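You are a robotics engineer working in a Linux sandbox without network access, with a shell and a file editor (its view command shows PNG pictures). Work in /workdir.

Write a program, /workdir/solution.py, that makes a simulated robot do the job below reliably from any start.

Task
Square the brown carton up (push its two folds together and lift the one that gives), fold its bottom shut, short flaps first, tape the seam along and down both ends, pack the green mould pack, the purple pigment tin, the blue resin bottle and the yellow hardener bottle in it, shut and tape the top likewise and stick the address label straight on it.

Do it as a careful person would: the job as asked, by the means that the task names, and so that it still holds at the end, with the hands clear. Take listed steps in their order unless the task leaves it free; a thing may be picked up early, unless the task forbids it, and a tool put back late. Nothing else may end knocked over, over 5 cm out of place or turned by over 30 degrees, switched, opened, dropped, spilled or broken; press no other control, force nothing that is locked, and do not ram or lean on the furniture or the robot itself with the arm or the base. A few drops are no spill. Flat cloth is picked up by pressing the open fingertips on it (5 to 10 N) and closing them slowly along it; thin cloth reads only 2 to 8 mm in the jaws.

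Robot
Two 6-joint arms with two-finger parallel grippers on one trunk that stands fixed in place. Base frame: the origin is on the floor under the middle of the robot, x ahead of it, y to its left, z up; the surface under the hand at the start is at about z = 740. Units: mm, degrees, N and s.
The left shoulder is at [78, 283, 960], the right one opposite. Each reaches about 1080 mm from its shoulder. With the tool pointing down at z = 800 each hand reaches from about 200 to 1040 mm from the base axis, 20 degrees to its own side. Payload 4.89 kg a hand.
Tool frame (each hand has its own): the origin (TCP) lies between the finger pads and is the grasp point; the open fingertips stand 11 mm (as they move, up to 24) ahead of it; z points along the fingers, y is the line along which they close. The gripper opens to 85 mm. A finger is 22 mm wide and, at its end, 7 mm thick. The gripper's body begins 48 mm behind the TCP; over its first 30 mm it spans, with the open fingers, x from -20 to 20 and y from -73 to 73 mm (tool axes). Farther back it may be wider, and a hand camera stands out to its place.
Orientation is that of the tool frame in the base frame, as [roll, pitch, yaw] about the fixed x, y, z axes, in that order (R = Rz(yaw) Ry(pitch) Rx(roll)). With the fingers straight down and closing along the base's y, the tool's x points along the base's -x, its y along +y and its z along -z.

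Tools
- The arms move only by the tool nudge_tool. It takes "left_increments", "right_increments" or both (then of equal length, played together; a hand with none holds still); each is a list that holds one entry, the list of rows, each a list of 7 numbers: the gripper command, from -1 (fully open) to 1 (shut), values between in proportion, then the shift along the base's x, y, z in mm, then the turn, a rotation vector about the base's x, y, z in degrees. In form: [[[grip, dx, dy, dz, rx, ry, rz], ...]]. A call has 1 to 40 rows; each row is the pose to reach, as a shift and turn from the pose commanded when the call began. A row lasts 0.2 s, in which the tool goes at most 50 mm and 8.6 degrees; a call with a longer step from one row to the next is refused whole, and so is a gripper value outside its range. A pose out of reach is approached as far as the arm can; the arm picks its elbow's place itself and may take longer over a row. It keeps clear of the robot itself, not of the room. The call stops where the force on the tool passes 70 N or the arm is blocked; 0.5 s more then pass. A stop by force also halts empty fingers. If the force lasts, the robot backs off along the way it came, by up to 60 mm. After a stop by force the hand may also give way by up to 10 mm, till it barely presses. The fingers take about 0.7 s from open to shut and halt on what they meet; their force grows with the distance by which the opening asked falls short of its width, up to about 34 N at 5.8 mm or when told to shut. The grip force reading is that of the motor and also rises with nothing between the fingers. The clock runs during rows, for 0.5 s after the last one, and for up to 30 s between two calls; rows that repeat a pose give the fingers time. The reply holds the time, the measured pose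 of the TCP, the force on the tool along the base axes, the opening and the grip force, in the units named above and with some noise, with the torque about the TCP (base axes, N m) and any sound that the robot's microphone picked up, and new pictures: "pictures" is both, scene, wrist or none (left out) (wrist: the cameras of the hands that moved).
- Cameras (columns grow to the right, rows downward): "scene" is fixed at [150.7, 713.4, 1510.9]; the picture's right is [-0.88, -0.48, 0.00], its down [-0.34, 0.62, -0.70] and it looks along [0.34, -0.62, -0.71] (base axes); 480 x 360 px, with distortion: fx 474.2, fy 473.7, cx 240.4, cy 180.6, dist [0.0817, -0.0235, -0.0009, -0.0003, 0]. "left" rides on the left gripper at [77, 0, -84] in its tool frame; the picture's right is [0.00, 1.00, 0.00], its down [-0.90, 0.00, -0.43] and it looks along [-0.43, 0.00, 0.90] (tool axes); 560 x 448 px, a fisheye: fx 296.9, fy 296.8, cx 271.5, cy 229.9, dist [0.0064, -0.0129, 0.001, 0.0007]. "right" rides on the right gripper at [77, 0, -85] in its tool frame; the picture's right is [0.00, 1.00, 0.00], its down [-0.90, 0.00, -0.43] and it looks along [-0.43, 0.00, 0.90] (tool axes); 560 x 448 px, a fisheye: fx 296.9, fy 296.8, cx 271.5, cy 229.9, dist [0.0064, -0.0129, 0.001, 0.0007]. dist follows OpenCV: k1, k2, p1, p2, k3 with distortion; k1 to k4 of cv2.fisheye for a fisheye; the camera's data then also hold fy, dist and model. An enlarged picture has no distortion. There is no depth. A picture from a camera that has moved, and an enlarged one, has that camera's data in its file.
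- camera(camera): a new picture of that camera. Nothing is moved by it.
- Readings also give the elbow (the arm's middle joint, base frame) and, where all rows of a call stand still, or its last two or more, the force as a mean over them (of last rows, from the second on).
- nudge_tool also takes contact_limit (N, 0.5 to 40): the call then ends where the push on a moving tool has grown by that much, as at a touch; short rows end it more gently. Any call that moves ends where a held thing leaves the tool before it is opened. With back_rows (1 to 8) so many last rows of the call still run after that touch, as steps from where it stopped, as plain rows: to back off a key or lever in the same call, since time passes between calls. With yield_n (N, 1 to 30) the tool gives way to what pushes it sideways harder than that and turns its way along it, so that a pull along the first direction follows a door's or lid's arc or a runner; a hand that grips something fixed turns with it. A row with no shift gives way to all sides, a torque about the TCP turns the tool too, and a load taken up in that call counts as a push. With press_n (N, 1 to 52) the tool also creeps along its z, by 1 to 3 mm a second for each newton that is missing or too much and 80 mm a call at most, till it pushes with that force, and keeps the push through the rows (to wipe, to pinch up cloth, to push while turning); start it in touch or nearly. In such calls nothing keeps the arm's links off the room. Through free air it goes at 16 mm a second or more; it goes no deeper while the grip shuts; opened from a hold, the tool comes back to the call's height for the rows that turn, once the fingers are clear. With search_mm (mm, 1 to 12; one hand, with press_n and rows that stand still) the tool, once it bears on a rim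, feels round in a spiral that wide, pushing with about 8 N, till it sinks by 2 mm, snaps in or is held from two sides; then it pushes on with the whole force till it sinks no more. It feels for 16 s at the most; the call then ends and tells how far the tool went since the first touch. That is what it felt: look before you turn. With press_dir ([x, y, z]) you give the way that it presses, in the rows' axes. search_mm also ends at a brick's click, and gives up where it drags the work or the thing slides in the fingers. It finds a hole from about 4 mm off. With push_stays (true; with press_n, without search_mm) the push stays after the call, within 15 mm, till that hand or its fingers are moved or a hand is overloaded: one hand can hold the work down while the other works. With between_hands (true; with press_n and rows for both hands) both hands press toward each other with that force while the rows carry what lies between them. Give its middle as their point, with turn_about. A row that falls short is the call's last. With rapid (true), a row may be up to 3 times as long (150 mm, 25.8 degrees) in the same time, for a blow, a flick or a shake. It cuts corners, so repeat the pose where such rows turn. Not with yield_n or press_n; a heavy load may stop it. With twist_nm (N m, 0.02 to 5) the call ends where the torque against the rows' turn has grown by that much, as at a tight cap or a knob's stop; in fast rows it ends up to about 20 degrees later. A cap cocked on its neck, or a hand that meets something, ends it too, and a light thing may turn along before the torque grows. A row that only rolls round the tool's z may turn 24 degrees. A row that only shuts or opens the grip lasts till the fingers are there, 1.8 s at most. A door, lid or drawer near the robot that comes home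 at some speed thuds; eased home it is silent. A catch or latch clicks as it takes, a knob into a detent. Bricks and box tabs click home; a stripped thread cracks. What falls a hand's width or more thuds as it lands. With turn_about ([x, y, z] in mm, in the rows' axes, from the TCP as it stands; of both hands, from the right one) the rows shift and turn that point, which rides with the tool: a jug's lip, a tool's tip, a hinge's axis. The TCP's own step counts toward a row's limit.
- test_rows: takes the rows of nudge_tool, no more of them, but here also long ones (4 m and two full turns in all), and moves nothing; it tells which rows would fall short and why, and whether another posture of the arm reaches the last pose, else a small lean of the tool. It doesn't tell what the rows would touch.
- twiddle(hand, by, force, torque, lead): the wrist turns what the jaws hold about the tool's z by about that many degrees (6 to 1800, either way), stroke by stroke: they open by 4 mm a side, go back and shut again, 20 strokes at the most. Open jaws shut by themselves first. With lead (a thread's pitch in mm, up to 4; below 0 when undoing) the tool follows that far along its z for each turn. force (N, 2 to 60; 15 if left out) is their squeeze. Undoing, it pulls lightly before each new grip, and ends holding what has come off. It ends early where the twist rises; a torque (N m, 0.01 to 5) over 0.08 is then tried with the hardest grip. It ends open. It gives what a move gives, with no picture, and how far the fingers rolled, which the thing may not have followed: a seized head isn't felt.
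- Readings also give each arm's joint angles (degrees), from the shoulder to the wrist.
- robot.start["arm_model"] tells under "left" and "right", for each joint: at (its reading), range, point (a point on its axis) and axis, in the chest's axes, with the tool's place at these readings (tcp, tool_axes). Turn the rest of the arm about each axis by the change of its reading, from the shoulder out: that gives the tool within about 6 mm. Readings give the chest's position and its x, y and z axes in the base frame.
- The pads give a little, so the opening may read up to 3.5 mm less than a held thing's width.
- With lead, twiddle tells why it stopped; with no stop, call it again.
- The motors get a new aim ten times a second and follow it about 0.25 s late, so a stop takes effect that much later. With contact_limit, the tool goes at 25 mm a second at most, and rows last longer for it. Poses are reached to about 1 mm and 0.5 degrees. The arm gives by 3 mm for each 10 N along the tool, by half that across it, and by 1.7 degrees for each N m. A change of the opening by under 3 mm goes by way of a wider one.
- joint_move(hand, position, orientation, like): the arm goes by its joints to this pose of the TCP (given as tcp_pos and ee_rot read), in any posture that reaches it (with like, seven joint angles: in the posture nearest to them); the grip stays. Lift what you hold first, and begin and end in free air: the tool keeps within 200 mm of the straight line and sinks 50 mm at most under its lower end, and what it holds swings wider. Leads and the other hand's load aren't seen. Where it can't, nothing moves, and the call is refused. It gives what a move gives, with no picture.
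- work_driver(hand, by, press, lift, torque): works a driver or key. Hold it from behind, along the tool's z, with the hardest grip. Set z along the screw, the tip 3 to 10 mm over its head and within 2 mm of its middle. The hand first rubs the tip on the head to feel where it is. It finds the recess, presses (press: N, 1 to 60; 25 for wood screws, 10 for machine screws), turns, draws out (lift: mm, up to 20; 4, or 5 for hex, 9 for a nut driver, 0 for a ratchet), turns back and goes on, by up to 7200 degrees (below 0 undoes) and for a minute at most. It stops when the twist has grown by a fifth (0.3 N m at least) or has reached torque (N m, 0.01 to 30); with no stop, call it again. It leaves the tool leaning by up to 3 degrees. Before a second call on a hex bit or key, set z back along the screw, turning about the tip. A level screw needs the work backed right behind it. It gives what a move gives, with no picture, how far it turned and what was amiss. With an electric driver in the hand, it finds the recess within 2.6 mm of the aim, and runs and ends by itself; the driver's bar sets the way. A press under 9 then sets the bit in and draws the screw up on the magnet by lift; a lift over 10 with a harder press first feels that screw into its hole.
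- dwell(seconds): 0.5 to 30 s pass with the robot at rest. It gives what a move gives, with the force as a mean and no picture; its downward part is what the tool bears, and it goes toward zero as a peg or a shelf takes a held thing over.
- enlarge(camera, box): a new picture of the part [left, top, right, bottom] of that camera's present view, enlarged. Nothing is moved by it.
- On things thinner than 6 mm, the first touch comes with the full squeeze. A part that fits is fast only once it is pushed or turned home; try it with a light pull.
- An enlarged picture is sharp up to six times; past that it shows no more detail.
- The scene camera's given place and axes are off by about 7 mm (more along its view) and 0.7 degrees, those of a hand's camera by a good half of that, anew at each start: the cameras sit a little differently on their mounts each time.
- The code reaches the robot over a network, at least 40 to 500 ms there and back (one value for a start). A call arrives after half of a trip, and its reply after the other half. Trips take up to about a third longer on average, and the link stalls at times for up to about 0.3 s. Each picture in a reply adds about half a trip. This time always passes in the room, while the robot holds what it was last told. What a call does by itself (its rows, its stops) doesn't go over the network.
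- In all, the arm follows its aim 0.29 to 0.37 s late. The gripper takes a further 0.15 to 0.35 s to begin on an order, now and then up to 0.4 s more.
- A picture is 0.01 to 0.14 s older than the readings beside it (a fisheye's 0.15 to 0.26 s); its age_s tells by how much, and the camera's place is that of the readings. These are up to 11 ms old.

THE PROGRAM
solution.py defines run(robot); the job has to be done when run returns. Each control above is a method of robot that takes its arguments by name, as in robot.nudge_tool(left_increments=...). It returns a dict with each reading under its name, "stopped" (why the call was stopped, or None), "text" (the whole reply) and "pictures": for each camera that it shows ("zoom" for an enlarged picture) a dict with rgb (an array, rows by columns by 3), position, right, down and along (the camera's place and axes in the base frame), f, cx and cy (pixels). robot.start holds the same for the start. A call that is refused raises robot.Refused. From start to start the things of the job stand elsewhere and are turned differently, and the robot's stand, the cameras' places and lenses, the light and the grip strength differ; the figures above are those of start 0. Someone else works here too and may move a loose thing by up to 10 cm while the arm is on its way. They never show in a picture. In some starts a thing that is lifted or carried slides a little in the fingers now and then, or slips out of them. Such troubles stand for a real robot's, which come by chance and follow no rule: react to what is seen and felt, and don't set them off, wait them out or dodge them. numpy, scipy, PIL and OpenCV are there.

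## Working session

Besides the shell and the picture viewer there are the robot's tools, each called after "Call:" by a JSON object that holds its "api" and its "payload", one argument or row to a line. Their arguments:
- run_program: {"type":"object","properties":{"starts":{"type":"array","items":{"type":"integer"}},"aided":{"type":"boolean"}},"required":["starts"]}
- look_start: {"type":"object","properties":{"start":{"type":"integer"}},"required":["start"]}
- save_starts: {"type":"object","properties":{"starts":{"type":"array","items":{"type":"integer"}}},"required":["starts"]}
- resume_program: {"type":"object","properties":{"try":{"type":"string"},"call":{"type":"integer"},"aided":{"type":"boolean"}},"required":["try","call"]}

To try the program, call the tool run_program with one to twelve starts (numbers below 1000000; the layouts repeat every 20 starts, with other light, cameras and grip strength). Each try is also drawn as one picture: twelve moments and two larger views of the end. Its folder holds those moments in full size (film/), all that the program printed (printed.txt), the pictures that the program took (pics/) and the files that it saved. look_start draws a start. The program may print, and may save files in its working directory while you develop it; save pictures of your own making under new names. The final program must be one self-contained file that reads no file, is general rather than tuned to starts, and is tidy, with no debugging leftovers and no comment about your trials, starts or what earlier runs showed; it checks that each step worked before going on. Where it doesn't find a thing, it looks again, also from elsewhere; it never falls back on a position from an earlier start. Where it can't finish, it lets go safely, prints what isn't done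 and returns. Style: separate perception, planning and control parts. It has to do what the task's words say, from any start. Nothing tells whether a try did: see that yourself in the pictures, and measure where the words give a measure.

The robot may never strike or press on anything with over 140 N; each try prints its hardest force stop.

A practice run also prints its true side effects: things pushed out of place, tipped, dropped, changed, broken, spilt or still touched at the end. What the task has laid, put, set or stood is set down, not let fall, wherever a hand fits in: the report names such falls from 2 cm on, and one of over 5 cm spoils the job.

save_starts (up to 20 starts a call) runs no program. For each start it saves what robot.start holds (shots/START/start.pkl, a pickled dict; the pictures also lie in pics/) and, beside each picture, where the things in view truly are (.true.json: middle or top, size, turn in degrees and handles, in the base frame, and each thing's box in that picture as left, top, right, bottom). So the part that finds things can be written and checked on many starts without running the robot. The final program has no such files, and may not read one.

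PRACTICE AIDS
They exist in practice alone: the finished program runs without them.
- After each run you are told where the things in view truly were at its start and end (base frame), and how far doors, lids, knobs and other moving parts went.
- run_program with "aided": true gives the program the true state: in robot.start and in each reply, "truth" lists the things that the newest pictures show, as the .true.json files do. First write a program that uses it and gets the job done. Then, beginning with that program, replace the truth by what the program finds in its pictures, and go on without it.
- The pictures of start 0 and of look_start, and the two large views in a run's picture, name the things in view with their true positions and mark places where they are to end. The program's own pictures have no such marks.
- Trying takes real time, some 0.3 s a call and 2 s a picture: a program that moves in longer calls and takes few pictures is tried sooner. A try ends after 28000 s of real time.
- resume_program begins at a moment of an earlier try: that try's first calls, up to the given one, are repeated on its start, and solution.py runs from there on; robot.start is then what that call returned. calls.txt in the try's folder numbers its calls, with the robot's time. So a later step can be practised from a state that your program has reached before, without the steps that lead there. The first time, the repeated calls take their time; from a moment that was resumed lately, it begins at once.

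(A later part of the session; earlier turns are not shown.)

```bash
cd /workdir; cat core.py
```

```text
import re

import numpy as np
from scipy.spatial.transform import Rotation

# ---------------------------------------------------------------- geometry

HANDS = ("left", "right")
SIDE = {"left": 1, "right": -1}
X, Y, Z = np.eye(3)


def vec(*values):
    return np.array(values, float)


def dot(a, b):
    return (a * b).sum(-1)


def norm(v):
    return np.linalg.norm(v, axis=-1)


def unit(v):
    return v / (norm(v)[..., None] + 1e-12)


def sin(degrees):
    return np.sin(np.radians(degrees))


def cos(degrees):
    return np.cos(np.radians(degrees))


def wrap(degrees, period=360):
    return (degrees + period / 2) % period - period / 2


def heading(v):
    return np.degrees(np.arctan2(v[..., 1], v[..., 0]))


def turn(rotvec):
    return Rotation.from_rotvec(rotvec, degrees=True).as_matrix()


def rotvec(matrix):
    return Rotation.from_matrix(matrix).as_rotvec(degrees=True)


def rx(degrees):
    return turn(X * degrees)


def ry(degrees):
    return turn(Y * degrees)


def rz(degrees):
    return turn(Z * degrees)


DOWN = ry(180)


class Frame:
    """A rigid pose; `@` chains frames or maps points out of the frame."""

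    def __init__(self, p=(0, 0, 0), R=np.eye(3)):
        self.p, self.R = np.array(p, float), R

    def __matmul__(self, other):
        if isinstance(other, Frame):
            return Frame(self.p + self.R @ other.p, self.R @ other.R)
        return self.p + np.asarray(other, float) @ self.R.T

    def __add__(self, shift):
        return Frame(self.p + shift, self.R)

    def inverse(self):
        return Frame(-self.R.T @ self.p, self.R.T)

    def toward(self, other, part):
        return Frame(self.p + (other.p - self.p) * part, turn(rotvec(other.R @ self.R.T) * part) @ self.R)

    def apart(self, other):
        return norm(other.p - self.p), norm(rotvec(other.R @ self.R.T))

    @property
    def yaw(self):
        return heading(self.R[:, 0])


class Failed(Exception):
    """A step cannot be finished."""


# ---------------------------------------------------------------- the robot's shape

TABLE = 740.0
UPPER_ARM, FOREARM, ARM_OFFSET, WRIST_LINK, WRIST_TO_TCP = 425.0, 392.0, 134.0, 100.0, 242.1
JOINT_LOW, JOINT_HIGH = vec(-165, -90, 12, -60, 8, -171), vec(165, 107, 158, 267, 168, 171)
COLUMN = {hand: vec(60, 420 * SIDE[hand], 960) for hand in HANDS}


def level(angle):
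    return np.stack([cos(angle), sin(angle), 0 * angle], -1)


def joints_for(hand, p, R):
    """Joint angles of the elbow-up posture for tool poses (any number at once)."""
    side, z = SIDE[hand], R[..., 2]
    wrist = p - WRIST_TO_TCP * z - COLUMN[hand]
    swing = heading(wrist) + side * np.degrees(np.arcsin(np.clip(ARM_OFFSET / norm(wrist[..., :2]), -1, 1)))
    ahead, normal = level(swing), level(swing + 90)
    link = unit(np.cross(z, normal))
    end = wrist - WRIST_LINK * link
    u, v = dot(end, ahead), end[..., 2]
    bend = np.degrees(np.arccos(np.clip((u * u + v * v - UPPER_ARM ** 2 - FOREARM ** 2) / (2 * UPPER_ARM * FOREARM), -1, 1)))
    lean = np.degrees(np.arctan2(u, v) - np.arctan2(FOREARM * sin(bend), UPPER_ARM + FOREARM * cos(bend)))
    pitch = wrap(lean + bend - 14 - np.degrees(np.arctan2(dot(link, ahead), link[..., 2]))) + 104
    yaw = 90 + side * np.degrees(np.arctan2(dot(z, normal), dot(z, np.cross(normal, link))))
    roll = side * np.degrees(np.arctan2(dot(np.cross(link, R[..., 0]), z), -dot(link, R[..., 0])))
    return np.stack([-side * swing, lean, bend, pitch, yaw, roll], -1)


def arm_at(hand, q):
    """Tool position, tool axes and the arm's links (start, end, radius) for joint angles."""
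    side = SIDE[hand]
    q = np.asarray(q, float)
    ahead, normal = level(-side * q[..., 0]), level(90 - side * q[..., 0])

    def along(angle):
        return ahead * sin(angle)[..., None] + Z * cos(angle)[..., None]

    base, inward = COLUMN[hand] + 0 * ahead, -side * normal
    elbow = base + UPPER_ARM * along(q[..., 1])
    end = elbow + FOREARM * along(q[..., 1] + q[..., 2])
    link = along(q[..., 1] + q[..., 2] - q[..., 3] + 90)
    wrist = end + ARM_OFFSET * inward + WRIST_LINK * link
    z = np.cross(normal, link) * sin(q[..., 4:5]) + inward * cos(q[..., 4:5])
    x = -link * cos(q[..., 5:6]) + side * np.cross(z, link) * sin(q[..., 5:6])
    links = [(base - 160 * Z, base + 10 * Z, 62), (base, base + 148 * inward, 62),
             (base + 138 * inward, elbow + 138 * inward, 52), (elbow + 148 * inward, elbow + 7 * inward, 60),
             (elbow + 7 * inward, end + 7 * inward, 42), (end - 8 * inward, end + 70 * inward, 42),
             (wrist - 115 * link, wrist - 50 * link, 42), (wrist - 15 * z, wrist + 100 * z, 41)]
    return wrist + WRIST_TO_TCP * z, np.stack([x, np.cross(z, x), z], -1), links


def tip_reach(opening):
    """How far the fingertips stand ahead of the TCP."""
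    return np.sqrt(57.15 ** 2 - (opening / 2 - 4.9) ** 2) - 33


def gripper_balls(opening):
    """The gripper as balls (x, y, z, radius) in the tool frame."""
    tip, half = tip_reach(opening), opening / 2
    balls = [(0, 0, -80, 32), (0, 0, -110, 38), (87, 0, -98, 21), (58, 0, -112, 14), (-47, 0, -110, 19)]
    for s in (1, -1):
        balls += [(x, s * (half + 4), tip - z, 6) for x in (-5, 5) for z in (6, 17, 28)]
        balls += [(0, s * (half + 9), tip - 42, 15), (0, s * (half * 0.7 + 24), tip - 60, 19), (0, s * (44 + half * 0.22), -62, 19)]
    return np.array(balls, float)


def fingertip(point, R, opening, edge=0):
    """Tool pose that puts the fingertips (edge -1 or 1: their far or camera-side edge) at a point."""
    return Frame(point - R @ vec(11 * edge, 0, tip_reach(opening)), R)


# ---------------------------------------------------------------- planning: clearance


class Block:
    """An obstacle: a box about a frame's origin, with edges rounded by `blunt`."""

    def __init__(self, frame, size, blunt=0):
        self.frame, self.half, self.blunt = frame, np.array(size, float) / 2, blunt

    def distance(self, points):
        over = np.abs((points - self.frame.p) @ self.frame.R) - (self.half - self.blunt)
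        return norm(np.maximum(over, 0)) + np.minimum(over.max(-1), 0) - self.blunt

    def balls(self, radius=12):
        radius = min(radius, self.half.min())
        axes = [np.linspace(radius - h, h - radius, int((h - radius) / 14) + 2) for h in self.half]
        grid = np.stack(np.meshgrid(*axes), -1).reshape(-1, 3)
        grid = grid[(np.abs(grid) > self.half - radius - 0.1).sum(1) >= 2]
        return np.column_stack([self.frame @ grid, np.full(len(grid), radius)])


TRUNK = Block(Frame((20, 0, 600)), (320, 1100, 410))
FAR_LINKS, LINK_BALLS = 3, (3, 4, 9, 4, 11, 3, 3, 5)


class Sweep:
    """One arm along a series of tool poses, as balls."""

    def __init__(self, hand, poses, opening, load=None):
        p, R = np.array([f.p for f in poses]), np.array([f.R for f in poses])
        self.q = joints_for(hand, p, R)
        links = arm_at(hand, self.q)[2]
        arm = [np.concatenate([a + (b - a) * t, np.full((len(p), 1), r)], -1)
               for (a, b, r), count in zip(links, LINK_BALLS) for t in np.linspace(0, 1, count)]
        tool = gripper_balls(opening) if load is None else np.vstack([gripper_balls(opening), load])
        tool = np.concatenate([p[:, None] + np.einsum("nij,kj->nki", R, tool[:, :3]),
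                               np.broadcast_to(tool[:, 3:], (len(p), len(tool), 1))], -1)
        self.balls = np.concatenate([np.stack(arm, 1), tool], 1)
        self.trunk, self.rest = np.split(self.balls, [sum(LINK_BALLS[:FAR_LINKS])], 1)

    def ease(self):
        """Margin to the joint limits and the arm's own links, on the scale of a clearance in mm."""
        limits = 4 * np.minimum(self.q - JOINT_LOW, JOINT_HIGH - self.q).min()
        if len(self.q) > 1 and np.abs(np.diff(self.q, axis=0)).max() > 100:
            return -1000.0
        wrist = self.balls[:, sum(LINK_BALLS[:6]):]
        forearm = self.balls[:, sum(LINK_BALLS[:4]):sum(LINK_BALLS[:5])]
        return min(limits, 2 * (ball_gap(self.trunk, wrist) - 30), ball_gap(forearm, self.balls[:, sum(LINK_BALLS):]) - 10)

    def gap(self, blocks):
        return min((block.distance(self.rest[..., :3]) - self.rest[..., 3]).min() for block in [TRUNK, *blocks])


def ball_gap(a, b):
    """Least gap between two sets of balls, moment by moment."""
    squares = dot(a[..., :3], a[..., :3])[:, :, None] + dot(b[..., :3], b[..., :3])[:, None] - 2 * a[..., :3] @ b[..., :3].swapaxes(1, 2)
    return (np.sqrt(np.maximum(squares, 0)) - a[:, :, None, 3] - b[:, None, :, 3]).min()


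def densify(paths, step=45.0, angle=8.0):
    """Waypoints of one or both hands, filled in evenly and in step."""
    dense = {hand: [path[0]] for hand, path in paths.items()}
    for k in range(1, len(next(iter(paths.values())))):
        count = max(max(d / step, a / angle) for d, a in (path[k - 1].apart(path[k]) for path in paths.values()))
        count = max(1, int(np.ceil(count - 1e-6)))
        for hand, path in paths.items():
            dense[hand] += [path[k - 1].toward(path[k], i / count) for i in range(1, count + 1)]
    return dense


def joint_line(hand, start, end, count=12):
    """Poses along a straight line in joint space."""
    q0, q1 = (joints_for(hand, f.p, f.R) for f in (start, end))
    p, R, _ = arm_at(hand, q0 + (q1 - q0) * np.linspace(0, 1, count + 1)[1:-1, None])
    return [start, *map(Frame, p, R), end]


def best_of(options, score, enough=np.inf):
    """The option with the highest score, or the first that scores enough."""
    top, choice = -np.inf, None
    for option in options:
        value = score(option)
        if value > top:
            top, choice = value, option
            if top >= enough:
                break
    return choice, top


# ---------------------------------------------------------------- control: the arms


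class Arms:
    """Keeps track of what both hands were told and moves them."""

    def __init__(self, robot):
        self.robot, self.reply = robot, robot.start
        self.aim = {hand: self.pose(hand) for hand in HANDS}
        self.opening = {hand: 85.0 for hand in HANDS}
        self.load = {hand: None for hand in HANDS}

    def pose(self, hand):
        angles = self.reply[hand + "_ee_rot"]
        return Frame(self.reply[hand + "_tcp_pos"], Rotation.from_euler("xyz", angles, degrees=True).as_matrix())

    def force(self, hand):
        return np.array(self.reply[hand + "_ft_force"], float)

    def torque(self, hand):
        return np.array(self.reply[hand + "_ft_torque"], float)

    def width(self, hand):
        return self.reply[hand + "_opening"]

    def clearance(self, paths, blocks, openings=None, step=60.0):
        """Least room along paths of one or both hands; a hand without a path stands still."""
        dense = densify(paths, step, step / 4)
        openings = {**self.opening, **(openings or {})}
        sweeps = {hand: Sweep(hand, dense.get(hand, [self.aim[hand]]), openings[hand], self.load[hand]) for hand in HANDS}
        room = min(min(sweeps[hand].ease(), sweeps[hand].gap(blocks)) for hand in paths)
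        return min(room, ball_gap(sweeps["left"].balls, sweeps["right"].balls))

    def follow(self, paths, speed=200.0, spin=38.0, hold=0, openings=None, **options):
        """Goes through waypoints. Returns why the robot stopped early, or None."""
        self.opening.update(openings or {})
        rows = densify({hand: [self.aim[hand], *path] for hand, path in paths.items()}, speed * 0.2, spin * 0.2)
        rows = {hand: path[1:] + path[-1:] * hold for hand, path in rows.items()}
        while any(rows.values()):
            part = {hand: path[:40] for hand, path in rows.items()}
            increments = {hand + "_increments": [[self.row(hand, pose) for pose in path]] for hand, path in part.items()}
            self.reply = self.robot.nudge_tool(**increments, **options)
            stop = self.reply["stopped"] or ("out of reach" if "out of reach" in self.reply["text"] else None)
            for hand, path in part.items():
                self.aim[hand] = self.pose(hand) if stop else path[-1]
            lost = re.search(r"row (\d+) \((\w+) hand\): the held thing left", stop or "")
            if lost and self.load[lost[2]] is None:
                rows = densify({hand: [self.aim[hand], *path[int(lost[1]) - 1:]] for hand, path in rows.items()}, speed * 0.21, spin * 0.2)
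                rows = {hand: path[1:] for hand, path in rows.items()}
            elif stop:
                return stop
            else:
                rows = {hand: path[40:] for hand, path in rows.items()}
        return None

    def row(self, hand, pose):
        aim = self.aim[hand]
        grip = np.clip(1 - self.opening[hand] / 42.5, -1, 1)
        return [float(v) for v in (grip, *(pose.p - aim.p), *rotvec(pose.R @ aim.R.T))]

    def move(self, paths, **options):
        """As follow, where nothing should stop the hands."""
        stop = self.follow(paths, **options)
        if stop:
            raise Failed(f"a move was stopped ({stop})")

    def shift(self, hand, by, **options):
        return self.follow({hand: [self.aim[hand] + by]}, **options)

    def grip(self, hand, opening, hold=3):
        return self.follow({hand: [self.aim[hand]]}, openings={hand: opening}, hold=hold)

    def routes(self, goals):
        """Ways through free air, the plain ones first."""
        for rise, fall in ((0, 0), (60, 60), (0, 120), (120, 0), (140, 140), (0, 240), (240, 0), (240, 240)):
            for line in (lambda hand, a, b: [a.toward(b, t) for t in np.linspace(0, 1, 13)], joint_line):
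                yield {hand: [self.aim[hand], *line(hand, self.aim[hand] + rise * Z, goal + fall * Z), goal]
                       for hand, goal in goals.items()}

    def travel(self, goals, blocks, openings=None):
        """Brings hands to poses through free air, round the obstacles."""
        wide = {hand: max(self.opening[hand], (openings or {}).get(hand, 0)) for hand in goals}
        ends = min(self.clearance({hand: [pose[hand]] for hand in goals}, blocks, wide) for pose in (self.aim, goals))
        wanted = min(25.0, ends - 2)
        route, room = best_of(self.routes(goals), lambda route: self.clearance(route, blocks, wide), wanted)
        if room < min(wanted, 8.0):
            raise Failed(f"no free way for the hands ({room:.0f} mm)")
        self.move({hand: path[1:] for hand, path in thin_out(route).items()}, speed=240, spin=42, openings=openings)


def thin_out(paths, step=47.0, angle=8.3):
    """Resamples paths evenly, one waypoint to a row."""
    count = len(next(iter(paths.values())))
    lengths = [max(max(d / step, a / angle) for d, a in (path[k].apart(path[k + 1]) for path in paths.values()))
               for k in range(count - 1)]
    marks = np.concatenate([[0], np.cumsum(np.maximum(lengths, 1e-6))])
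    places = np.interp(np.linspace(0, marks[-1], int(marks[-1]) + 2), marks, np.arange(count)).clip(0, count - 1 - 1e-9)
    return {hand: [path[int(s)].toward(path[int(s) + 1], s % 1) for s in places] for hand, path in paths.items()}


EYE = Frame((77, 0, -85), np.array([[0, 1, 0], [-0.903, 0, -0.43], [-0.43, 0, 0.903]]).T)
EYE.R = turn(rotvec(EYE.R))


def viewpoint(eye, target, facing, above=8):
    """Tool pose that puts the hand's camera at `eye` with the target a little above the picture's middle.

    `facing` is the heading from the camera toward the fingers."""
    along = unit(np.asarray(target, float) - eye)
    right = unit(np.cross(level(np.float64(facing)) + Z * dot(level(np.float64(facing)), along), along))
    R = np.column_stack([right, np.cross(along, right), along]) @ rx(-above)
    return Frame(eye, R) @ EYE.inverse()
```

```bash
cd /workdir; cat eyes.py
```

```text
import functools
import cv2
from scipy import ndimage
from scipy.optimize import least_squares
from core import *

# ---------------------------------------------------------------- perception: pictures


COLOURS = {  # log red/green and log blue/green against the table's wood, their spread, log brightness from and to
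    "green": (-0.51, -0.02, 0.11, -0.9, 1), "purple": (0.15, 0.82, 0.17, -1.2, 1), "blue": (-0.56, 0.62, 0.17, -1, 1),
    "yellow": (0.03, -0.85, 0.25, -0.9, 1), "red": (0.68, 0.16, 0.2, -0.8, 1), "orange": (0.19, -0.38, 0.13, -1, 1),
    "white": (-0.16, 0.22, 0.08, 0.25, 2), "dark": (-0.2, 0.27, 0.1, -2, -0.1), "mat": (0.06, 0.38, 0.08, -0.6, 1),
    "wood": (0.0, -0.01, 0.07, -0.9, 1), "card": (0.02, -0.06, 0.04, -0.9, 1)}


class Image:
    """Colours and edges of an image whose `project` maps points to pixels."""

    def logs(self):
        return np.log((self.rgb + 4.0) / (self.wood + 4)).astype(np.float32)

    @functools.lru_cache(200)
    def colour(self, name):
        """How well each pixel shows a colour, from 0 to 1."""
        red, blue, spread, darkest, brightest = COLOURS[name]
        logs = cv2.GaussianBlur(self.logs, (0, 0), 0.7)
        off = ((logs[..., 0] - logs[..., 1] - red) ** 2 + (logs[..., 2] - logs[..., 1] - blue) ** 2) / spread ** 2
        bright = logs.max(-1)
        return (self.open / (1 + off ** 2) * np.clip(np.minimum(bright - darkest, brightest - bright) * 6, 0, 1)).astype(np.float32)

    @functools.lru_cache(30)
    def edges(self, blur):
        """Edge strength from 0 to 1, as a vector at twice the edge's angle."""
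        logs = cv2.GaussianBlur(self.logs, (0, 0), 0.9)
        across, down = (cv2.Sobel(logs, cv2.CV_32F, *order, scale=1 / 8) for order in ((1, 0), (0, 1)))
        field = np.dstack([dot(across, across) - dot(down, down), 2 * dot(across, down)])
        size = norm(field)[..., None] + 1e-9
        field = field / size * (np.sqrt(size) / (np.sqrt(size) + 0.04)) * self.open[..., None]
        return cv2.GaussianBlur(field.astype(np.float32), (0, 0), blur) * np.float32(np.sqrt(max(1, blur / 1.5)))


class Mosaic(Image):
    """The bench from straight above at one height: the median of all pictures."""

    def __init__(self, pictures, z, step=2.0):
        self.grid, self.step, self.wood = plane_grid(*BENCH, step, z), step, vec(120, 100, 75)
        layers = []
        for picture in pictures:
            pixels = picture.project(self.grid)
            layers.append(np.where(sample(picture.open, pixels)[..., None] > 0.99, sample(picture.logs, pixels), np.inf))
        count = np.isfinite(layers).sum(0)
        self.open = (count[..., 0] > 0).astype(np.float32)
        bright = np.array(layers)[..., 1:2]
        with np.errstate(invalid="ignore"):
            parts = np.concatenate([bright, np.nan_to_num(layers - bright, nan=np.inf)], -1)
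        middle = np.nan_to_num(np.take_along_axis(np.sort(parts, 0), count[None, ..., :1] // 2 % len(layers), 0)[0], posinf=0)
        self.logs = (middle[..., :1] + middle[..., 1:]).astype(np.float32)

    def project(self, points):
        return (points[..., 1::-1] - self.grid[0, 0, 1::-1]) / self.step


class Picture(Image):
    """A picture of a hand's camera, with its geometry."""

    def __init__(self, hand, data, mount=Frame()):
        self.hand, self.rgb = hand, np.ascontiguousarray(data["rgb"])
        self.given = Frame(data["position"], turn(rotvec(np.column_stack([data["right"], data["down"], data["along"]]))))
        self.frame = self.given @ mount
        self.focal, self.middle = vec(data["f"], data.get("fy", data["f"])), vec(data["cx"], data["cy"])
        self.dist = data["dist"]
        self.open = np.ones(self.rgb.shape[:2], np.float32)
        self.wood = vec(120, 100, 75)

    def stretch(self, angle):
        return 1 + angle ** 2 * np.polyval(self.dist[::-1], angle ** 2)

    def project(self, points):
        local = (points - self.frame.p) @ self.frame.R
        off = np.hypot(local[..., 0], local[..., 1]) + 1e-9
        angle = np.minimum(np.arctan2(off, local[..., 2]), 1.5)
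        return self.middle + self.focal * local[..., :2] * (angle * self.stretch(angle) / off)[..., None]

    def sights(self, pixels):
        """Directions of pixels in the camera's own axes."""
        flat = (pixels - self.middle) / self.focal
        angle = off = norm(flat) + 1e-9
        for _ in range(5):
            angle = off / self.stretch(angle)
        return np.concatenate([flat * (np.sin(angle) / off)[..., None], np.cos(angle)[..., None]], -1)

    def at_height(self, pixels, z):
        rays = self.sights(pixels) @ self.frame.R.T
        return self.frame.p + rays * ((z - self.frame.p[2]) / rays[..., 2:])

    def hide(self, balls):
        """Marks what the robot's own parts cover, and the dark rim of the lens."""
        rows, columns = self.open.shape
        rays = self.sights(np.stack(np.meshgrid(np.arange(2, columns, 4), np.arange(2, rows, 4)), -1))
        local = (balls[:, :3] - self.frame.p) @ self.frame.R
        near = norm(local) > balls[:, 3] + 8
        limit = np.sqrt(1 - ((balls[near, 3] + 3) / norm(local[near])) ** 2)
        covered = (rays @ unit(local[near]).T > limit).any(-1) | (rays[..., 2] < cos(58))
        self.open = cv2.resize((~covered).astype(np.float32), (columns, rows), interpolation=cv2.INTER_NEAREST)


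def sample(image, pixels):
    """Values of an image at any array of pixels, zero outside it."""
    flat = pixels.reshape(-1, 2).astype(np.float32)
    padded = np.resize(flat, (len(flat) // 512 + 1, 512, 2))
    values = cv2.remap(image, padded, None, cv2.INTER_LINEAR)
    return values.reshape(-1, *image.shape[2:])[:len(flat)].reshape(*pixels.shape[:-1], *image.shape[2:])


def plane_grid(x_range, y_range, step, z=TABLE):
    return np.stack(np.broadcast_arrays(np.arange(*x_range, step)[:, None], np.arange(*y_range, step)[None], z), -1).astype(float)


BENCH = (150, 1100), (-620, 620)


def calibrate(pictures):
    """How each camera really sits on its mount, from features seen in several pictures."""
    grid, sift, found = plane_grid(*BENCH, 1.25), cv2.SIFT_create(1200, contrastThreshold=0.02), []
    for picture in pictures:
        pixels = picture.project(grid)
        grey = cv2.cvtColor(picture.rgb, cv2.COLOR_RGB2GRAY)
        view = sample(cv2.convertScaleAbs(grey, alpha=110 / np.median(grey)), pixels)
        mask = cv2.erode((sample(picture.open, pixels) > 0.99).astype(np.uint8), np.ones((15, 15)))
        keys, codes = sift.detectAndCompute(view, mask)
        places = sample(grid.astype(np.float32), np.array([key.pt for key in keys]) - 0.25)
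        found.append((picture.sights(picture.project(places)), codes, places))
    pairs = []
    for i, j in zip(*np.triu_indices(len(pictures), 1)):
        (sights_i, codes_i, places_i), (sights_j, codes_j, places_j) = found[i], found[j]
        matches = [(m.queryIdx, m.trainIdx) for m, n in cv2.BFMatcher().knnMatch(codes_i, codes_j, k=2) if m.distance < 0.7 * n.distance]
        matches = np.array([(a, b) for a, b in matches if norm(places_i[a] - places_j[b]) < 120]).reshape(-1, 2).astype(int)
        if len(matches) > 5 and norm(pictures[i].given.p - pictures[j].given.p) > 60:
            pairs.append((pictures[i], pictures[j], sights_i[matches[:, 0]], sights_j[matches[:, 1]]))

    def mounts(values):
        return {hand: Frame(part[:3], turn(part[3:] / 10)) for hand, part in zip(HANDS, values.reshape(2, 6))}

    def misses(values):
        mount, errors = mounts(values), [values / 10]
        for one, other, sights_a, sights_b in pairs:
            a, b = one.given @ mount[one.hand], other.given @ mount[other.hand]
            rays_a, rays_b, base = sights_a @ a.R.T, sights_b @ b.R.T, unit(b.p - a.p)
            normal_a, normal_b = np.cross(base, rays_a), np.cross(base, rays_b)
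            errors.append(300 * dot(normal_a, rays_b) / np.hypot(norm(normal_a), norm(normal_b)))
        return np.concatenate(errors)

    values = np.zeros(12)
    for scale in (3.0, 1.0, 0.3):
        values = least_squares(misses, values, loss="cauchy", f_scale=scale, max_nfev=20).x
    calibrate.info = (len(misses(values)), np.median(np.abs(misses(0 * values))), np.median(np.abs(misses(values))), values)
    return mounts(values)


def own_parts(reply):
    """Both arms as balls, as they stand in a reply."""
    parts = []
    for hand in HANDS:
        pose = Frame(reply[hand + "_tcp_pos"], Rotation.from_euler("xyz", reply[hand + "_ee_rot"], degrees=True).as_matrix())
        parts.append(Sweep(hand, [pose], min(reply[hand + "_opening"], 85)).balls[0])
    return np.vstack(parts)


def wood_colour(pictures):
    """The colour of the table's wood in one camera, for its white balance."""
    grid = plane_grid((300, 800), (-200, 350), 6.0)
    logs = np.log(np.vstack([sample(p.rgb, p.project(grid))[sample(p.open, p.project(grid)) > 0.99] for p in pictures]) + 1.0)
    logs = logs[(np.abs(logs[:, 0] - logs[:, 2] - 0.55) < 0.35) & (np.diff(logs) < 0).all(1)]
    return np.exp(np.median(logs - logs[:, 1:2], 0) + np.median(logs[:, 1]))


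# ---------------------------------------------------------------- perception: matching


def on_table(x, y, yaw=0.0, z=TABLE):
    return Frame((x, y, z), rz(yaw))


def ring(radius, x=0, y=0, count=12):
    return vec(x, y) + radius * level(np.arange(count) * 360 / count)[:, :2]


def patch(xs, ys):
    return np.array([(x, y) for x in xs for y in ys], float)


def match_colours(pictures, marks, window, yaws, step, base=TABLE):
    """Scores a thing's marks (colour, height, points, weight) all over a window. Returns scores, places and yaws."""
    margin = int(max(norm(points).max() for _, _, points, _ in marks) / step) + 1
    ranges = [(low - margin * step, high + margin * step) for low, high in window]
    layers = {}
    for height in {height for _, height, _, _ in marks}:
        grid = plane_grid(*ranges, step, base + height)
        pixels = [picture.project(grid) for picture in pictures]
        seen = sum(sample(picture.open, at) for picture, at in zip(pictures, pixels))
        for colour in {colour for colour, at, _, _ in marks if at == height}:
            layers[colour, height] = sum(sample(p.colour(colour), at) for p, at in zip(pictures, pixels)) / (seen + 0.03 * len(pictures))
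    places = grid[margin:-margin, margin:-margin, :2]
    scores = np.zeros((len(yaws), *places.shape[:2]), np.float32)
    for score, yaw in zip(scores, yaws):
        for colour, height, points, weight in marks:
            for i, j in np.rint(points @ rz(yaw)[:2, :2].T / step).astype(int) + margin:
                score += weight / len(points) * layers[colour, height][i:i + len(score), j:j + score.shape[1]]
    return scores.max(0), places, np.asarray(yaws)[scores.argmax(0)]


def spot(pictures, marks, window, yaws, step=4.0, base=TABLE, allowed=None):
    """The best match of a thing's marks, and its score."""
    scores, places, turns = match_colours(pictures, marks, window, yaws, step, base)
    if allowed is not None:
        scores = np.where(allowed(places), scores, -1)
    best = np.unravel_index(scores.argmax(), scores.shape)
    fine = turns[best] + np.arange(-4, 4.1, 1) * (len(yaws) > 1)
    scores, places, turns = match_colours(pictures, marks, around(places[best], 2 * step), np.unique(fine), 1.0, base)
    scores = cv2.GaussianBlur(scores, (0, 0), 1.0)
    best = np.unravel_index(scores.argmax(), scores.shape)
    return on_table(*places[best], turns[best], base), float(scores[best])


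def around(place, reach):
    return [(middle - reach, middle + reach) for middle in place[:2]]


def line(start, end, gap=8.0):
    """Points along an edge, each with the edge's direction."""
    start, end = vec(*start), vec(*end)
    count = max(2, int(norm(end - start) / gap))
    return np.array([(start + (end - start) * (k + 0.5) / count, unit(end - start)) for k in range(count)])


def outline(corners, gap=8.0):
    return np.vstack([line(a, b, gap) for a, b in zip(corners, np.roll(corners, -1, 0))])


def circle(radius, z, x=0, y=0, count=20):
    angles = np.arange(count) * 360 / count
    return np.stack([vec(x, y, z) + radius * level(angles), level(angles + 90)], 1)


def rectangle(x_range, y_range, z, gap=8.0):
    return outline([(x_range[i], y_range[j], z) for i, j in ((0, 0), (0, 1), (1, 1), (1, 0))], gap)


def edge_strength(image, points, directions, blur):
    """How strongly an image shows an edge at each point, along its direction."""
    pixels = image.project(points)
    way = unit(image.project(points + directions) - pixels)
    field = sample(image.edges(blur), pixels)
    return field[..., 0] * (way[..., 1] ** 2 - way[..., 0] ** 2) - field[..., 1] * 2 * way[..., 0] * way[..., 1]


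def match_edges(views, pose, moves, blur):
    """Mean edge strength for shifts and turns (x, y, yaw) of a pose. A view is an image and the edges that it shows."""
    total, count = 0, 0
    c, s = cos(moves[:, 2:]), sin(moves[:, 2:])
    for image, edges in views:
        x, y, z = np.moveaxis(edges @ pose.R.T, -1, 0).reshape(3, 1, -1)
        moved = np.stack([c * x - s * y, s * x + c * y, z + 0 * c], -1).reshape(len(moves), -1, 2, 3)
        points = moved[:, :, 0] + pose.p + (moves * (1, 1, 0))[:, None]
        total, count = total + edge_strength(image, points, moved[:, :, 1], blur).sum(1), count + len(edges)
    return total / max(count, 1)


def lattice(reach, step, turn_reach, turn_step):
    shifts, turns = (np.arange(-int(r / s), int(r / s) + 1) * s for r, s in ((reach, step), (turn_reach, turn_step)))
    return np.stack(np.meshgrid(shifts, shifts, turns), -1).reshape(-1, 3)


def moved(pose, move):
    return Frame(pose.p + (*move[:2], 0), rz(move[2]) @ pose.R)


def align(views, pose, reach, turn_reach=0.0):
    """Shifts and turns a pose until its edges lie on those in the pictures. Returns it with its score."""
    radius = max(norm(edges[:, 0, :2]).max(initial=10) for _, edges in views)
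    step = np.clip(reach / 6, 1, 6)
    while True:
        turn_step = np.degrees(step / radius) * 1.3
        moves = lattice(reach, step, turn_reach, turn_step)
        scores = np.concatenate([match_edges(views, pose, part, max(0.7, round(step * 0.6, 1))) for part in np.array_split(moves, len(moves) // 3000 + 1)])
        pose = moved(pose, moves[scores.argmax()])
        if step < 0.4:
            return pose, float(scores.max())
        reach, step, turn_reach = 1.51 * step, step / 2, 1.51 * turn_step * (turn_reach > 0)


# ---------------------------------------------------------------- perception: the things


class Item:
    """One of the goods."""

    def __init__(self, name, colour, width, height, square=False, cap=0):
        self.name, self.colour, self.width, self.height, self.square, self.cap = name, colour, width, height, square, cap
        body = height - 1.6 * cap
        self.yaws = np.arange(0, 90, 7.5) if square else [0.0]
        rim = lambda radius: rectangle((-radius, radius), (-radius, radius), 0, 12)[:, 0, :2] if square else ring(radius)
        self.marks = [(colour, body - 2, rim(width / 2 - 4), 0.6), (colour, body / 2, ring(width / 4), 0.4),
                      (colour, body - 2, rim(width / 2 + 5), -0.5)]
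        if cap:
            self.marks = [(colour, body - 8, ring(width / 2 - 5), 0.4), (colour, 15, ring(width / 4), 0.3),
                          (colour, body / 2, ring(width / 2 + 7), -0.3),
                          ("white", height, ring(cap - 4), 0.4), ("white", height, ring(cap + 5), -0.3)]
        half = width / 2
        self.edges = rectangle((-half, half), (-half, half), height, 6) if square else circle(cap or half, height)


GOODS = (Item("green mould pack", "green", 55, 42, square=True), Item("purple pigment tin", "purple", 41, 32),
         Item("blue resin bottle", "blue", 38, 80, cap=12), Item("yellow hardener bottle", "yellow", 31, 70, cap=12))
GUN_MARKS = [("red", 53, ring(26, 36.5, 8), 0.3), ("orange", 53, ring(46, 36.5, 8), 0.3), ("red", 53, ring(46, 36.5, 8), -0.3),
             ("red", 40, patch(range(-145, -35, 12), (-24, -12)), 0.4), ("red", 40, patch(range(-145, -35, 12), (-37, 1)), -0.3)]
GUN_EDGES = np.vstack([circle(38, 53, 36.5, 8, 28), circle(54.5, 53, 36.5, 8, 28),
                       line((-145, -29, 40), (-35, -29, 40), 5), line((-145, -7, 40), (-35, -7, 40), 5)])
LABEL_HEIGHT = 75
LABEL_MARKS = [("white", LABEL_HEIGHT, np.vstack([patch(range(-45, 50, 10), (-23, 23)), patch((-46, 46), (-12, 0, 12))]), 0.7),
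               ("white", LABEL_HEIGHT, np.vstack([patch(range(-45, 50, 10), (-33, 33)), patch((-57, 58), (-12, 0, 12))]), -0.7),
               ("dark", 10, patch(range(25, 140, 20), (-25, 0, 25)), 0.3)]
LABEL_EDGES = rectangle((-50, 50), (-27, 27), LABEL_HEIGHT - 0.5, 6)
LEAFLET_MARKS = [("white", 8, patch((12,), range(-200, 201, 20)), 0.6), ("white", 8, patch((-8,), range(-200, 201, 20)), -0.6),
                 ("white", 8, patch((10, 20), (-202, 202)), 0.2), ("white", 8, patch((5, 12), (-222, 222)), -0.2),
                 ("white", 140, patch((102,), range(-200, 201, 20)), 0.2)]
FLAT_EDGES = np.vstack([line((s * x0, y0, z), (s * x1, y1, z), gap) for s in (1, -1) for x0, y0, x1, y1, z, gap in (
    (112, 155, 112, 30, 9, 10), (116, 25, 116, -158, 10, 10), (47, 155, 47, 30, 9, 14), (51, 25, 51, -158, 10, 14),
    (53, 30, 110, 30, 11, 4), (53, 26, 110, 26, 11, 4), (0, 157, 110, 156, 7, 10), (0, -163, 50, -163, 7, 10), (53, -159, 114, -159, 7, 10))])
FLAT_MARKS = [("card", 9, patch((-100, -75, -25, 25, 75, 100), (-145, -100, -50, 0, 55, 100, 145)), 1.0),
              ("card", 9, np.vstack([patch((-128, 128), range(-150, 151, 30)), patch(range(-100, 101, 25), (-175, 170))]), -0.7)]


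def find_flat(pictures, window):
    """The flat carton: x toward its top, y toward the fold with the short panel uppermost."""
    rough, _ = spot(pictures, FLAT_MARKS, window, np.arange(0, 180, 5), 6.0)
    views = [(picture, FLAT_EDGES) for picture in pictures]
    return max((align(views, rough @ Frame(R=rz(flip)), 15, 6) for flip in (0, 180)), key=lambda found: found[1])
```

```bash
cd /workdir; cat job.py; cat dbg.py; cat sv.py
```

```text
from dbg import *
import itertools
def square(a,F,blocks,dwell=0):
    w=40; y=F.R[:,1]; dz={h:0 for h in HANDS}
    L=lambda yy,z,t=8: fingertip(F@(0,yy,z+dz['left']),F.R@rx(-t)@rz(-90)@DOWN,w,-1)
    R=lambda yy,z: fingertip(F@(0,yy,z+dz['right']),F.R@rx(8)@rz(-90)@DOWN,w,1)
    a.travel({'left':L(104,100),'right':R(-234,100)},blocks,{'left':w,'right':w})
    a.move({'left':[L(104,10)],'right':[R(-234,10)]})
    for h in HANDS:
        a.shift(h,-25*Z,contact_limit=3,speed=15); dz[h]=a.pose(h).p[2]-R(0,-dz['right']).p[2]-22*sin(8); a.shift(h,2*Z)
    print('dz',dz)
    a.move({'left':[L(104,3.6),L(96,3.6),L(84,3.6)],'right':[R(-234,8),R(-226,8),R(-214,8)]},speed=25,hold=1); show(a,'sq')
    l=[];r=[]
    for th,sq in((8,11),(14,10),(20,7),(30,3),(40,1),(50,0),(60,0),(70,0),(80,0),(90,0),(99,0),(107,0)):
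        s=110*(1-cos(min(th,90))); t=np.interp(th,[55,107],[8,42]); z=.6+22*sin(t)+np.interp(th,[60,100],[0,4])
        l.append(L(96-s-sq+np.interp(th,[60,90],[0,2])-(z-4)*cos(max(th,70))/sin(max(th,70))*(th>65),z,t)); r.append(R(-95-s-132*cos(th)+sq,4+np.interp(th,[30,70,90,107],[134,132,130,129])*sin(th)))
    a.move({'left':l[:4],'right':r[:4]},speed=40); a.move({'left':l[4:],'right':r[4:]},speed=70,spin=20); show(a,'107'); angles(a.robot.camera(camera='scene'))
    arc=lambda th,rr,lead=0:R(-95-s-rr*cos(th)+lead,4+rr*sin(th))
    a.move({'right':[arc(110,128,1)]})
    p=a.aim['left']; a.move({'left':[p+y*15+Z*10,p+y*60+Z*70,Frame(p.p+y*130+Z*220,L(0,0,25).R)]}); show(a,'left off',['right'])
    a.move({'right':[arc(116,129,4),arc(123,130,8),arc(129,131,10)]},speed=50); show(a,'129',['right'])
    print(a.follow({'right':[arc(142,131,10)]},speed=25,contact_limit=8)); show(a,'over',['right'])
    a.shift('right',0*Z,hold=dwell); show(a,'over',['right'])
    angles(a.robot.camera(camera='scene'))
    print(a.follow({'right':[arc(125,131,8),arc(115,132,6),arc(105,133,4),arc(95,135,2),arc(88,150),arc(88,180)]},speed=70))
def carry_paths(U0,U1,half,alpha,tilt,lift,size,spot=(0,0),w=60):
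    """U: carton frame, y = squeeze axis toward the left hand"""
    def hand(h,U,gap):
        s=SIDE[h]; return U@fingertip(vec(spot[0],s*(half+gap),spot[1]),ry(alpha)@rx(-tilt*s)@rz(-90*s)@DOWN,w,-1)
    yaw=wrap(heading(U1.R[:,1])-heading(U0.R[:,1])); roll=rotvec(U0.R.T@rz(-yaw)@U1.R)[1]
    Us=[U0]
    for t in np.linspace(0,1,10):
        R=rz(yaw*t)@U0.R@ry(roll*t); p=U0.p+(U1.p-U0.p)*t; p[2]=TABLE+np.abs(R[2])@size/2+lift; Us.append(Frame(p,R))
    Us.append(U1+5*Z)
    return dict(near={h:[hand(h,U0+90*Z,35),hand(h,U0,22)] for h in HANDS},squeeze={h:[hand(h,U0,-3.5)] for h in HANDS},
      carry={h:[hand(h,U,-3.5) for U in Us] for h in HANDS},down={h:[hand(h,U1+-1*Z,-3.5)] for h in HANDS},
      off={h:[hand(h,U1,8),hand(h,U1,22)] for h in HANDS},away={h:[hand(h,U1+120*Z,40)] for h in HANDS})
def whole(P): return {h:sum((p[h] for p in P.values()),[]) for h in HANDS}
def carry(a,P,blocks,U0,size):
    a.travel({h:p[0] for h,p in P['near'].items()},blocks+[Block(U0,size)],{h:60 for h in HANDS})
    a.move({h:p[1:] for h,p in P['near'].items()})
    a.move(P['squeeze'],speed=40,hold=2); show(a,'squeeze')
    a.move(P['carry'],speed=120,spin=28,hold=1); show(a,'carried')
    a.move(P['down'],speed=20,hold=1); show(a,'down'); angles(a.robot.camera(camera='scene'))
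    a.move(P['off'],speed=60); a.move(P['away'])

def flap_pose(K,h,half,hinge,th,r,tilt,w,out=0):
    """K.y points to the left hand's flap"""
    s=SIDE[h]; R=rx(-tilt*s)@rz(-90*s)@DOWN; n=vec(0,s*cos(th),sin(th)); u=vec(0,-s*sin(th),cos(th)); base=vec(0,s*half,hinge)+n*3.5
    if th<-tilt: return K@fingertip(base+65*u+(65-r)*R[:,2]+out*R[:,0],R,w,-1)
    return K@fingertip(base+r*u+n*(out+11*abs(n@R[:,0])),R,w)
def fold(a,K,half,hinge,last,r,tilt,w,blocks,dwell=10,look=None):
    P=lambda ths,out=0:{h:[flap_pose(K,h,half,hinge,th,r,tilt,w,out) for th in ths] for h in HANDS}
    p=P([0],20); a.travel({h:p[h][0]+50*Z for h in HANDS},blocks+[Block(K,(140,200,232) if half>80 else (200,140,232))],{h:w for h in HANDS}); a.move(p)
    for ths in ([0,15,30,45],[60,75,88],*([[100,110,120],[last]] if last>100 else [[last]])):
        a.move(P(ths),speed=50,hold=2); show(a,ths[-1]); angles(look())
    a.shift('left',0*Z,hold=dwell); show(a,'dwell')
    a.move(P(np.arange(last-15,50,-15)),speed=60); a.move({h:[a.aim[h]+110*Z+K.R[:,1]*SIDE[h]*40] for h in HANDS}); angles(look())
def close_long(a,K,blocks,look):
    box=Block(K,(200,140,232))
    R=rz(-90)@DOWN
    hold=lambda z:K@fingertip(vec(0,32,z),R,85)
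    f=lambda h,th,out=0,t=50,r=45:flap_pose(K,h,65,51,th,r,t,60,out)
    a.travel({'left':hold(125),'right':f('right',0,25)+40*Z},blocks+[box],{'left':85,'right':60})
    a.move({'left':[hold(80),hold(43)],'right':[f('right',0,25),f('right',0,8)]},speed=60,hold=1); show(a,'hold'); angles(look())
    print(a.follow({'right':[f('right',th,0,50,r) for th,r in ((0,50),(15,50),(30,50),(45,50),(60,50),(75,50),(89,50))]},speed=50,contact_limit=15)); show(a,'first'); angles(look())
    a.move({'left':[hold(135),f('left',0,25,35)+50*Z,f('left',0,15,35)]},openings={'left':60})
    print(a.follow({'left':[f('left',th,0,t,r) for th,t,r in ((0,35,50),(15,35,50),(30,35,50),(45,35,48),(60,35,46),(75,35,44),(90,35,42))]},speed=50,contact_limit=15)); 
    a.shift('left',0*Z,hold=10); show(a,'second'); angles(look())
    a.move({h:[a.aim[h]+25*Z+K.R[:,1]*SIDE[h]*10,a.aim[h]+120*Z+K.R[:,1]*SIDE[h]*60] for h in HANDS},speed=100); angles(look())
GUN_BALLS=np.vstack([Block(Frame((36.5,8,0)),(90,90,58)).balls(25),Block(Frame((-90,-18,0)),(125,22,34)).balls(),[(141,-51,z,13) for z in (-16,0,16)],[(100,-35,z,22) for z in (-8,8)]])
def with_load(F,balls): return np.column_stack([F@balls[:,:3],balls[:,3]])
def take_gun(a,G,blocks,tilt=15):
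    P=G@Frame((-48,-18,0),ry(-tilt)@rz(180)@DOWN)
    a.travel({'left':Frame((450,600,1100),DOWN)},blocks)
    a.travel({'right':P+100*Z},blocks,{'right':60}); a.move({'right':[P]}); a.grip('right',0,5); show(a,'gun',['right'])
    tip=G@(141,-18,-29)
    a.move({'right':[Frame(tip+G.R@ry(t)@G.R.T@(P.p-tip),P.R) for t in (10,20,30,40)]+[P+200*Z+30*X]},speed=80,hold=3); show(a,'lift',['right'])
    r=note(a.robot.camera(camera='right')); t=TR['red tape gun']; print(t['tilt'],t['yaw'],a.pose('right').inverse()@t['centre'],a.pose('right').inverse()@t['handles'][0])
ROLLER=vec(141.5,-51,0)
GRIP=Frame((-58.3,-18,-5.8),ry(-34)@rz(180)@DOWN)
def gun_at(K,x,z,tau,grip=GRIP,y=0):
    Q=rz(270)@ry(90)@rz(tau); return K@Frame(vec(x,y,z)-Q@ROLLER,Q)@grip
WEIGHT=vec(0,0,-4.0); KAPPA=4.3e-5
def grip_from_truth(a):
    note(a.robot.camera(camera='right')); t=TR['red tape gun']; I=a.pose('right').inverse()
    c,h=I@t['centre'],I@t['handles'][0]; d=c-h; ang=np.degrees(np.arctan2(d[2],d[0]))
    R=ry(-ang)@rz(180)@DOWN; p=vec(-90.5,-18,0)-R@vec(h[0],0,h[2]); print('grip',ang,p); return Frame(p,R)
class Taper:
    def __init__(s,a,K,grip): s.a,s.K,s.grip=a,K,grip; s.off=np.zeros(3)
    def give(s,P,f):
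        G=P@s.grip.inverse(); r=G@ROLLER-P.p; z=P.R[:,2]; F=f+WEIGHT
        return .15*F+.15*(F@z)*z+KAPPA*np.cross(np.cross(r,f)+np.cross(G@(36.5,8,0)-P.p,WEIGHT),r)
    def pose(s,x,z,tau,phi,N):
        """roller centre at x,z; phi: normal's angle, 0 up, 90 far"""
        P=gun_at(s.K,x,z,tau,s.grip)+s.off; n=s.K.R@vec(sin(phi),0,cos(phi)); return P+-s.give(P,N*n)
    def roll(s,way,speed=30,learn=True,tag=''):
        s.a.move({'right':[s.pose(*w) for w in way]},speed=speed,spin=20,hold=3)
        x,z,tau,phi,N=way[-1]; n=s.K.R@vec(sin(phi),0,cos(phi)); got=(s.a.force('right')-WEIGHT)@n; P=s.a.aim['right']
        c=(s.give(P,n)-s.give(P,0*n))@n
        if learn: s.off=s.off+n*(got-N)*c
        rc=s.K.inverse()@(s.a.pose('right')@s.grip.inverse()@ROLLER)
        print(tag,way[-1],'got %.1f'%got,'F',s.a.force('right')-WEIGHT,'T',np.array2string(s.a.torque('right'),precision=2),'o',s.a.width('right'),'off',s.off,'roller',rc,'c %.2f'%c)
        return got
def splay(a,K,blocks,last=110,look=None):
    def P(h,ph,r=48,out=0):
        s=SIDE[h]; R=rx(-15*s)@rz(-90*s)@DOWN; u=vec(0,s*sin(ph),cos(ph)); m=vec(0,-s*cos(ph),sin(ph))
        return K@fingertip(vec(0,s*65,51)+r*u+m*(out+11*abs(m@R[:,0])),R,60)
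    p={h:P(h,0,48,12) for h in HANDS}
    print(a.clearance({h:[p[h]] for h in HANDS},blocks,{h:60 for h in HANDS}))
    a.travel({h:p[h]+50*Z for h in HANDS},blocks+[Block(K,(200,140,232))],{h:60 for h in HANDS}); a.move({h:[p[h]] for h in HANDS})
    for phs in ([0,15,30,45],[60,75,90],[100,last]):
        print(a.follow({h:[P(h,ph) for ph in phs] for h in HANDS},speed=50,hold=2)); show(a,phs[-1]); angles(look())
    a.move({h:[P(h,ph) for ph in (90,75,60)]+[P(h,50,48,10),P(h,50,48,10)+80*Z] for h in HANDS},speed=80); angles(look())

def carton_blocks(K,short=0,long=0):
    B=[]
    for k in range(4):
        half,width,hinge,th=((95,130,47,short),(65,190,51,long))[k%2]; F=K@Frame(R=rz(90*k))
        B+=[Block(F@Frame((half+1.75,0,(hinge-53)/2)),(3.5,width+7,hinge+53)),Block(F@Frame((half,0,hinge),ry(-th))@Frame((1.75,0,32.5)),(3.5,width,65))]
    return B
def pack(a,K,blocks,P,height,width,depth,spot,lean,look):
    """P: frame at the thing's foot"""
    w=width+16; rel=fingertip(vec(0,0,height-depth+3),rx(8 if lean else 3)@rz(-90)@DOWN,width)
    box=Block(K+30*Z,(200,260,170)); CB=carton_blocks(K,0,-56)
    opts=[P@Frame(R=rz(y))@rel for y in range(0,360,90 if width>50 else 15)]
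    g,sc=best_of(opts,lambda g:a.clearance({'right':[g+120*Z,g]},blocks+CB,{'right':w})-abs(joints_for('right',g.p,g.R)[5])*.02); print('pick',sc)
    a.travel({'right':g+120*Z},blocks+[box],{'right':w}); a.move({'right':[g]}); a.grip('right',0,3); show(a,'grip',['right'])
    a.load['right']=with_load(rel.inverse(),Block(Frame((0,0,height/2)),(width,width,height)).balls())
    a.shift('right',130*Z,hold=2); show(a,'lift',['right'])
    edge=vec(-np.sign(lean)*width/2,0,0)
    at=lambda z,dx=0:K@Frame(vec(spot[0]+dx,spot[1],-46+z)+edge,ry(-lean))@Frame(-edge)@rel
    way=[at(185,-spot[0]*.5),at(60,-spot[0]*.2),at(8)]
    print('room',a.clearance({'right':way+[at(0)]},CB,{'right':width+10},20))
    a.travel({'right':way[0]},blocks+[box]); a.move({'right':way[1:]},speed=120,hold=2); show(a,'in',['right'])
    print(a.shift('right',-16*Z,contact_limit=3,speed=15)); show(a,'down',['right']); print('z',a.pose('right').p-at(0).p)
    a.load['right']=None; a.grip('right',width+10,2); p=a.aim['right']
    a.move({'right':[p+p.R[:,2]*-(depth+8),way[0]]}); r=note(a.robot.camera(camera='right')); angles(r)
def tape(a,K,G,B,look):
    box=Block(K,(200,140,232)); low=Block(K+-32*Z,(200,140,168)); W,H=98.5,53
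    take_gun(a,G,B+[box]); grip=grip_from_truth(a); a.load['right']=with_load(grip.inverse(),GUN_BALLS)
    t=Taper(a,K,grip)
    a.travel({'right':t.pose(140,60,-5,90,0)},B+[box])
    hold=lambda x,z,w,p=-10:K@fingertip(vec(x,0,z),ry(p)@DOWN,w)
    a.travel({'left':hold(-55,130,85)},B+[box],{'left':85})
    a.move({'left':[hold(-55,85,85)]},speed=60); show(a,'hold',['left'])
    for z,w in ((78,70),(68,56),(58,44)): a.move({'left':[hold(-55,z,w)]},speed=60,openings={'left':w})
    a.move({'left':[hold(-55,49,44)]},speed=30,hold=2); show(a,'hold',['left']); angles(look(0))
    a.move({'right':[t.pose(125,0,-5,90,0)]})
    t.roll([(W+12,0,-5,90,4)],speed=15); t.roll([(W+12,25,-5,90,4.5)])
    arc=lambda sx,phis,tau,N:[(sx*W+12*sin(p),H+12*cos(p),tau,p,N) for p in phis]
    t.roll([(W+12,H-6,-5,90,4.5)]+arc(1,(90,60,30,0),-5,4)+[(88,H+12,-5,0,6)],speed=20)
    t.roll([(40,H+12,10,0,8)])
    a.move({'left':[hold(-55,70,44),hold(-70,120,44),hold(-70,120,44)+250*Y+150*Z]})
    t.roll([(0,H+12,25,0,7)]); t.roll([(-40,H+12,42,0,6)]); t.roll([(-80,H+12,58,0,5)])
    a.travel({'left':hold(60,80,44,0)},B+[low]); a.move({'left':[hold(60,48,44,0)]},speed=30,hold=2); show(a,'hold',['left'])
    t.roll([(-92,H+12,58,0,4.5)],learn=False)
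    t.roll([(-104,H+12,58,0,0),(-112,58,58,0,0),(-116,46,58,0,0),(-116,31,58,0,0),(-W-12,31,58,-90,3)],speed=20)
    t.roll([(-W-12,12,58,-90,4.5)]); t.roll([(-W-12,-3,58,-90,4.5)])
    for tau in (44,38,32):
        t.roll([(-W-12,-3,tau,-90,3)],learn=False)
        if a.reply.get('heard'): print('heard',tau,a.reply['heard']); break
    t.roll([(-W-40,-3,tau+5,-90,0)],learn=False); look(-90)
    a.move({'left':[a.aim['left']+60*Z]}); a.travel({'left':Frame((450,600,1100),DOWN)},B+[low])
    P=G@Frame((-48,-18,0),ry(-15)@rz(180)@DOWN)
    a.travel({'right':P+150*Z},B+[low]); flat=G@grip; tip=G@(141,-18,-29)
    tilt=lambda t:Frame(tip,G.R@ry(t)@G.R.T)@(flat+-tip)
    a.move({'right':[tilt(22)+20*Z]},speed=100); a.move({'right':[Frame(tilt(t).p,P.R)+2*Z for t in (22,15,8,1)]},speed=50,hold=1); show(a,'back',['right'])
    a.load['right']=None; a.grip('right',60); a.shift('right',100*Z)
from core import *
import time,pickle,json,glob
np.set_printoptions(precision=1,suppress=True,linewidth=170)
def show(a,tag,hs=HANDS):
    for h in hs:
        p=a.pose(h); print('%s t%.0f %s p%s e%s F%s T%s o%.1f'%(tag,a.reply['clock'],h[0],p.p.round(),p.p-a.aim[h].p,a.force(h),np.array2string(a.torque(h),precision=2),a.width(h)))
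TR={}
def note(r):
    for t in r.get('truth') or []: TR[t['name']]=t
    return r
def angles(r):
    note(r); o=[]
    for t in r.get('truth') or []:
        if t['name']=='brown carton': o.append('C%s y%.0f t%.0f'%(np.array(t['centre']),t['yaw'],t['tilt']))
        elif 'brown carton' in t['name'] and 'now' in t: o.append('%s=%.0f'%(''.join(w[:2] for w in t['name'].split()[2:]),t['now']))
    print('   ',' '.join(sorted(o)))
def zoom(robot,P,half,k):
    d=np.array(P,float)-k['position']; x,y,z=d@k['right'],d@k['down'],d@k['along']; u=k['cx']+k['f']*x/z; v=k['cy']+k['f']*y/z
    return note(robot.enlarge(camera='scene',box=[int(max(0,u-half)),int(max(0,v-half)),int(min(480,u+half)),int(min(360,v+half))]))
def layout(s):
    T={}
    for f in glob.glob(f'/workdir/shots/{s}/pics/*.true.json'):
        for t in json.load(open(f))['things']: T[t['name']]=t
    return T
def scenecam(s): return pickle.load(open(f'/workdir/shots/{s}/start.pkl','rb'))['pictures']['scene']
def blocks_of(T):
    B={}
    for n,t in T.items():
        if 'size' in t and len(t['size'])==3 and 'brown' not in n:
            f=Frame(t['centre'],rz(t['yaw']))
            if t['size'][2]>250:
                if f.R[0,1]<0: f=f@Frame(R=rz(180))
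                B[n]=Block(f@Frame((0,0,0),rx(-36)),(420,20,330))
            else: B[n]=Block(f,t['size'])
    return B
def resume(robot):
    a=Arms(robot); a.reply=robot.dwell(seconds=.7); a.aim={h:a.pose(h) for h in HANDS}
    for h in HANDS: a.opening[h]=0. if a.reply[h+'_grasp_force']>8 else min(85.,round(a.width(h)))
    return a
from eyes import *
from dbg import *
def survey(s,cal=True,run='043'):
    f=glob.glob(f'/workdir/runs/0[4-9]?_start{s}/survey.pkl')[0]
    out=pickle.load(open(f,'rb')); P=[]; T=layout(s%20)
    for r in out:
        for t in r.get('truth') or []: T[t['name']]=t
        for h in HANDS:
            p=Picture(h,r['pictures'][h]); p.hide(own_parts(r)); P.append(p)
    c=f'/workdir/v/cal{s}.pkl'
    import os
    if cal=='new' or not os.path.exists(c): pickle.dump(calibrate(P),open(c,'wb'))
    M=pickle.load(open(c,'rb'))
    W={h:wood_colour([p for p in P if p.hand==h]) for h in HANDS}
    for p in P: p.frame=p.given@M[p.hand]; p.wood=W[p.hand]
    return P,T
def save(f,im): cv2.imwrite(f,np.clip(im,0,255).astype(np.uint8)[:,:,::-1])
def tile(ims,cols):
    ims=[i if i.ndim==3 else np.dstack([i]*3) for i in ims]
    ims=ims+[0*ims[0]]*(-len(ims)%cols); return np.vstack([np.hstack(ims[k:k+cols]) for k in range(0,len(ims),cols)])
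S10=[0,1,2,4,6,7,11,13,15,16]
```

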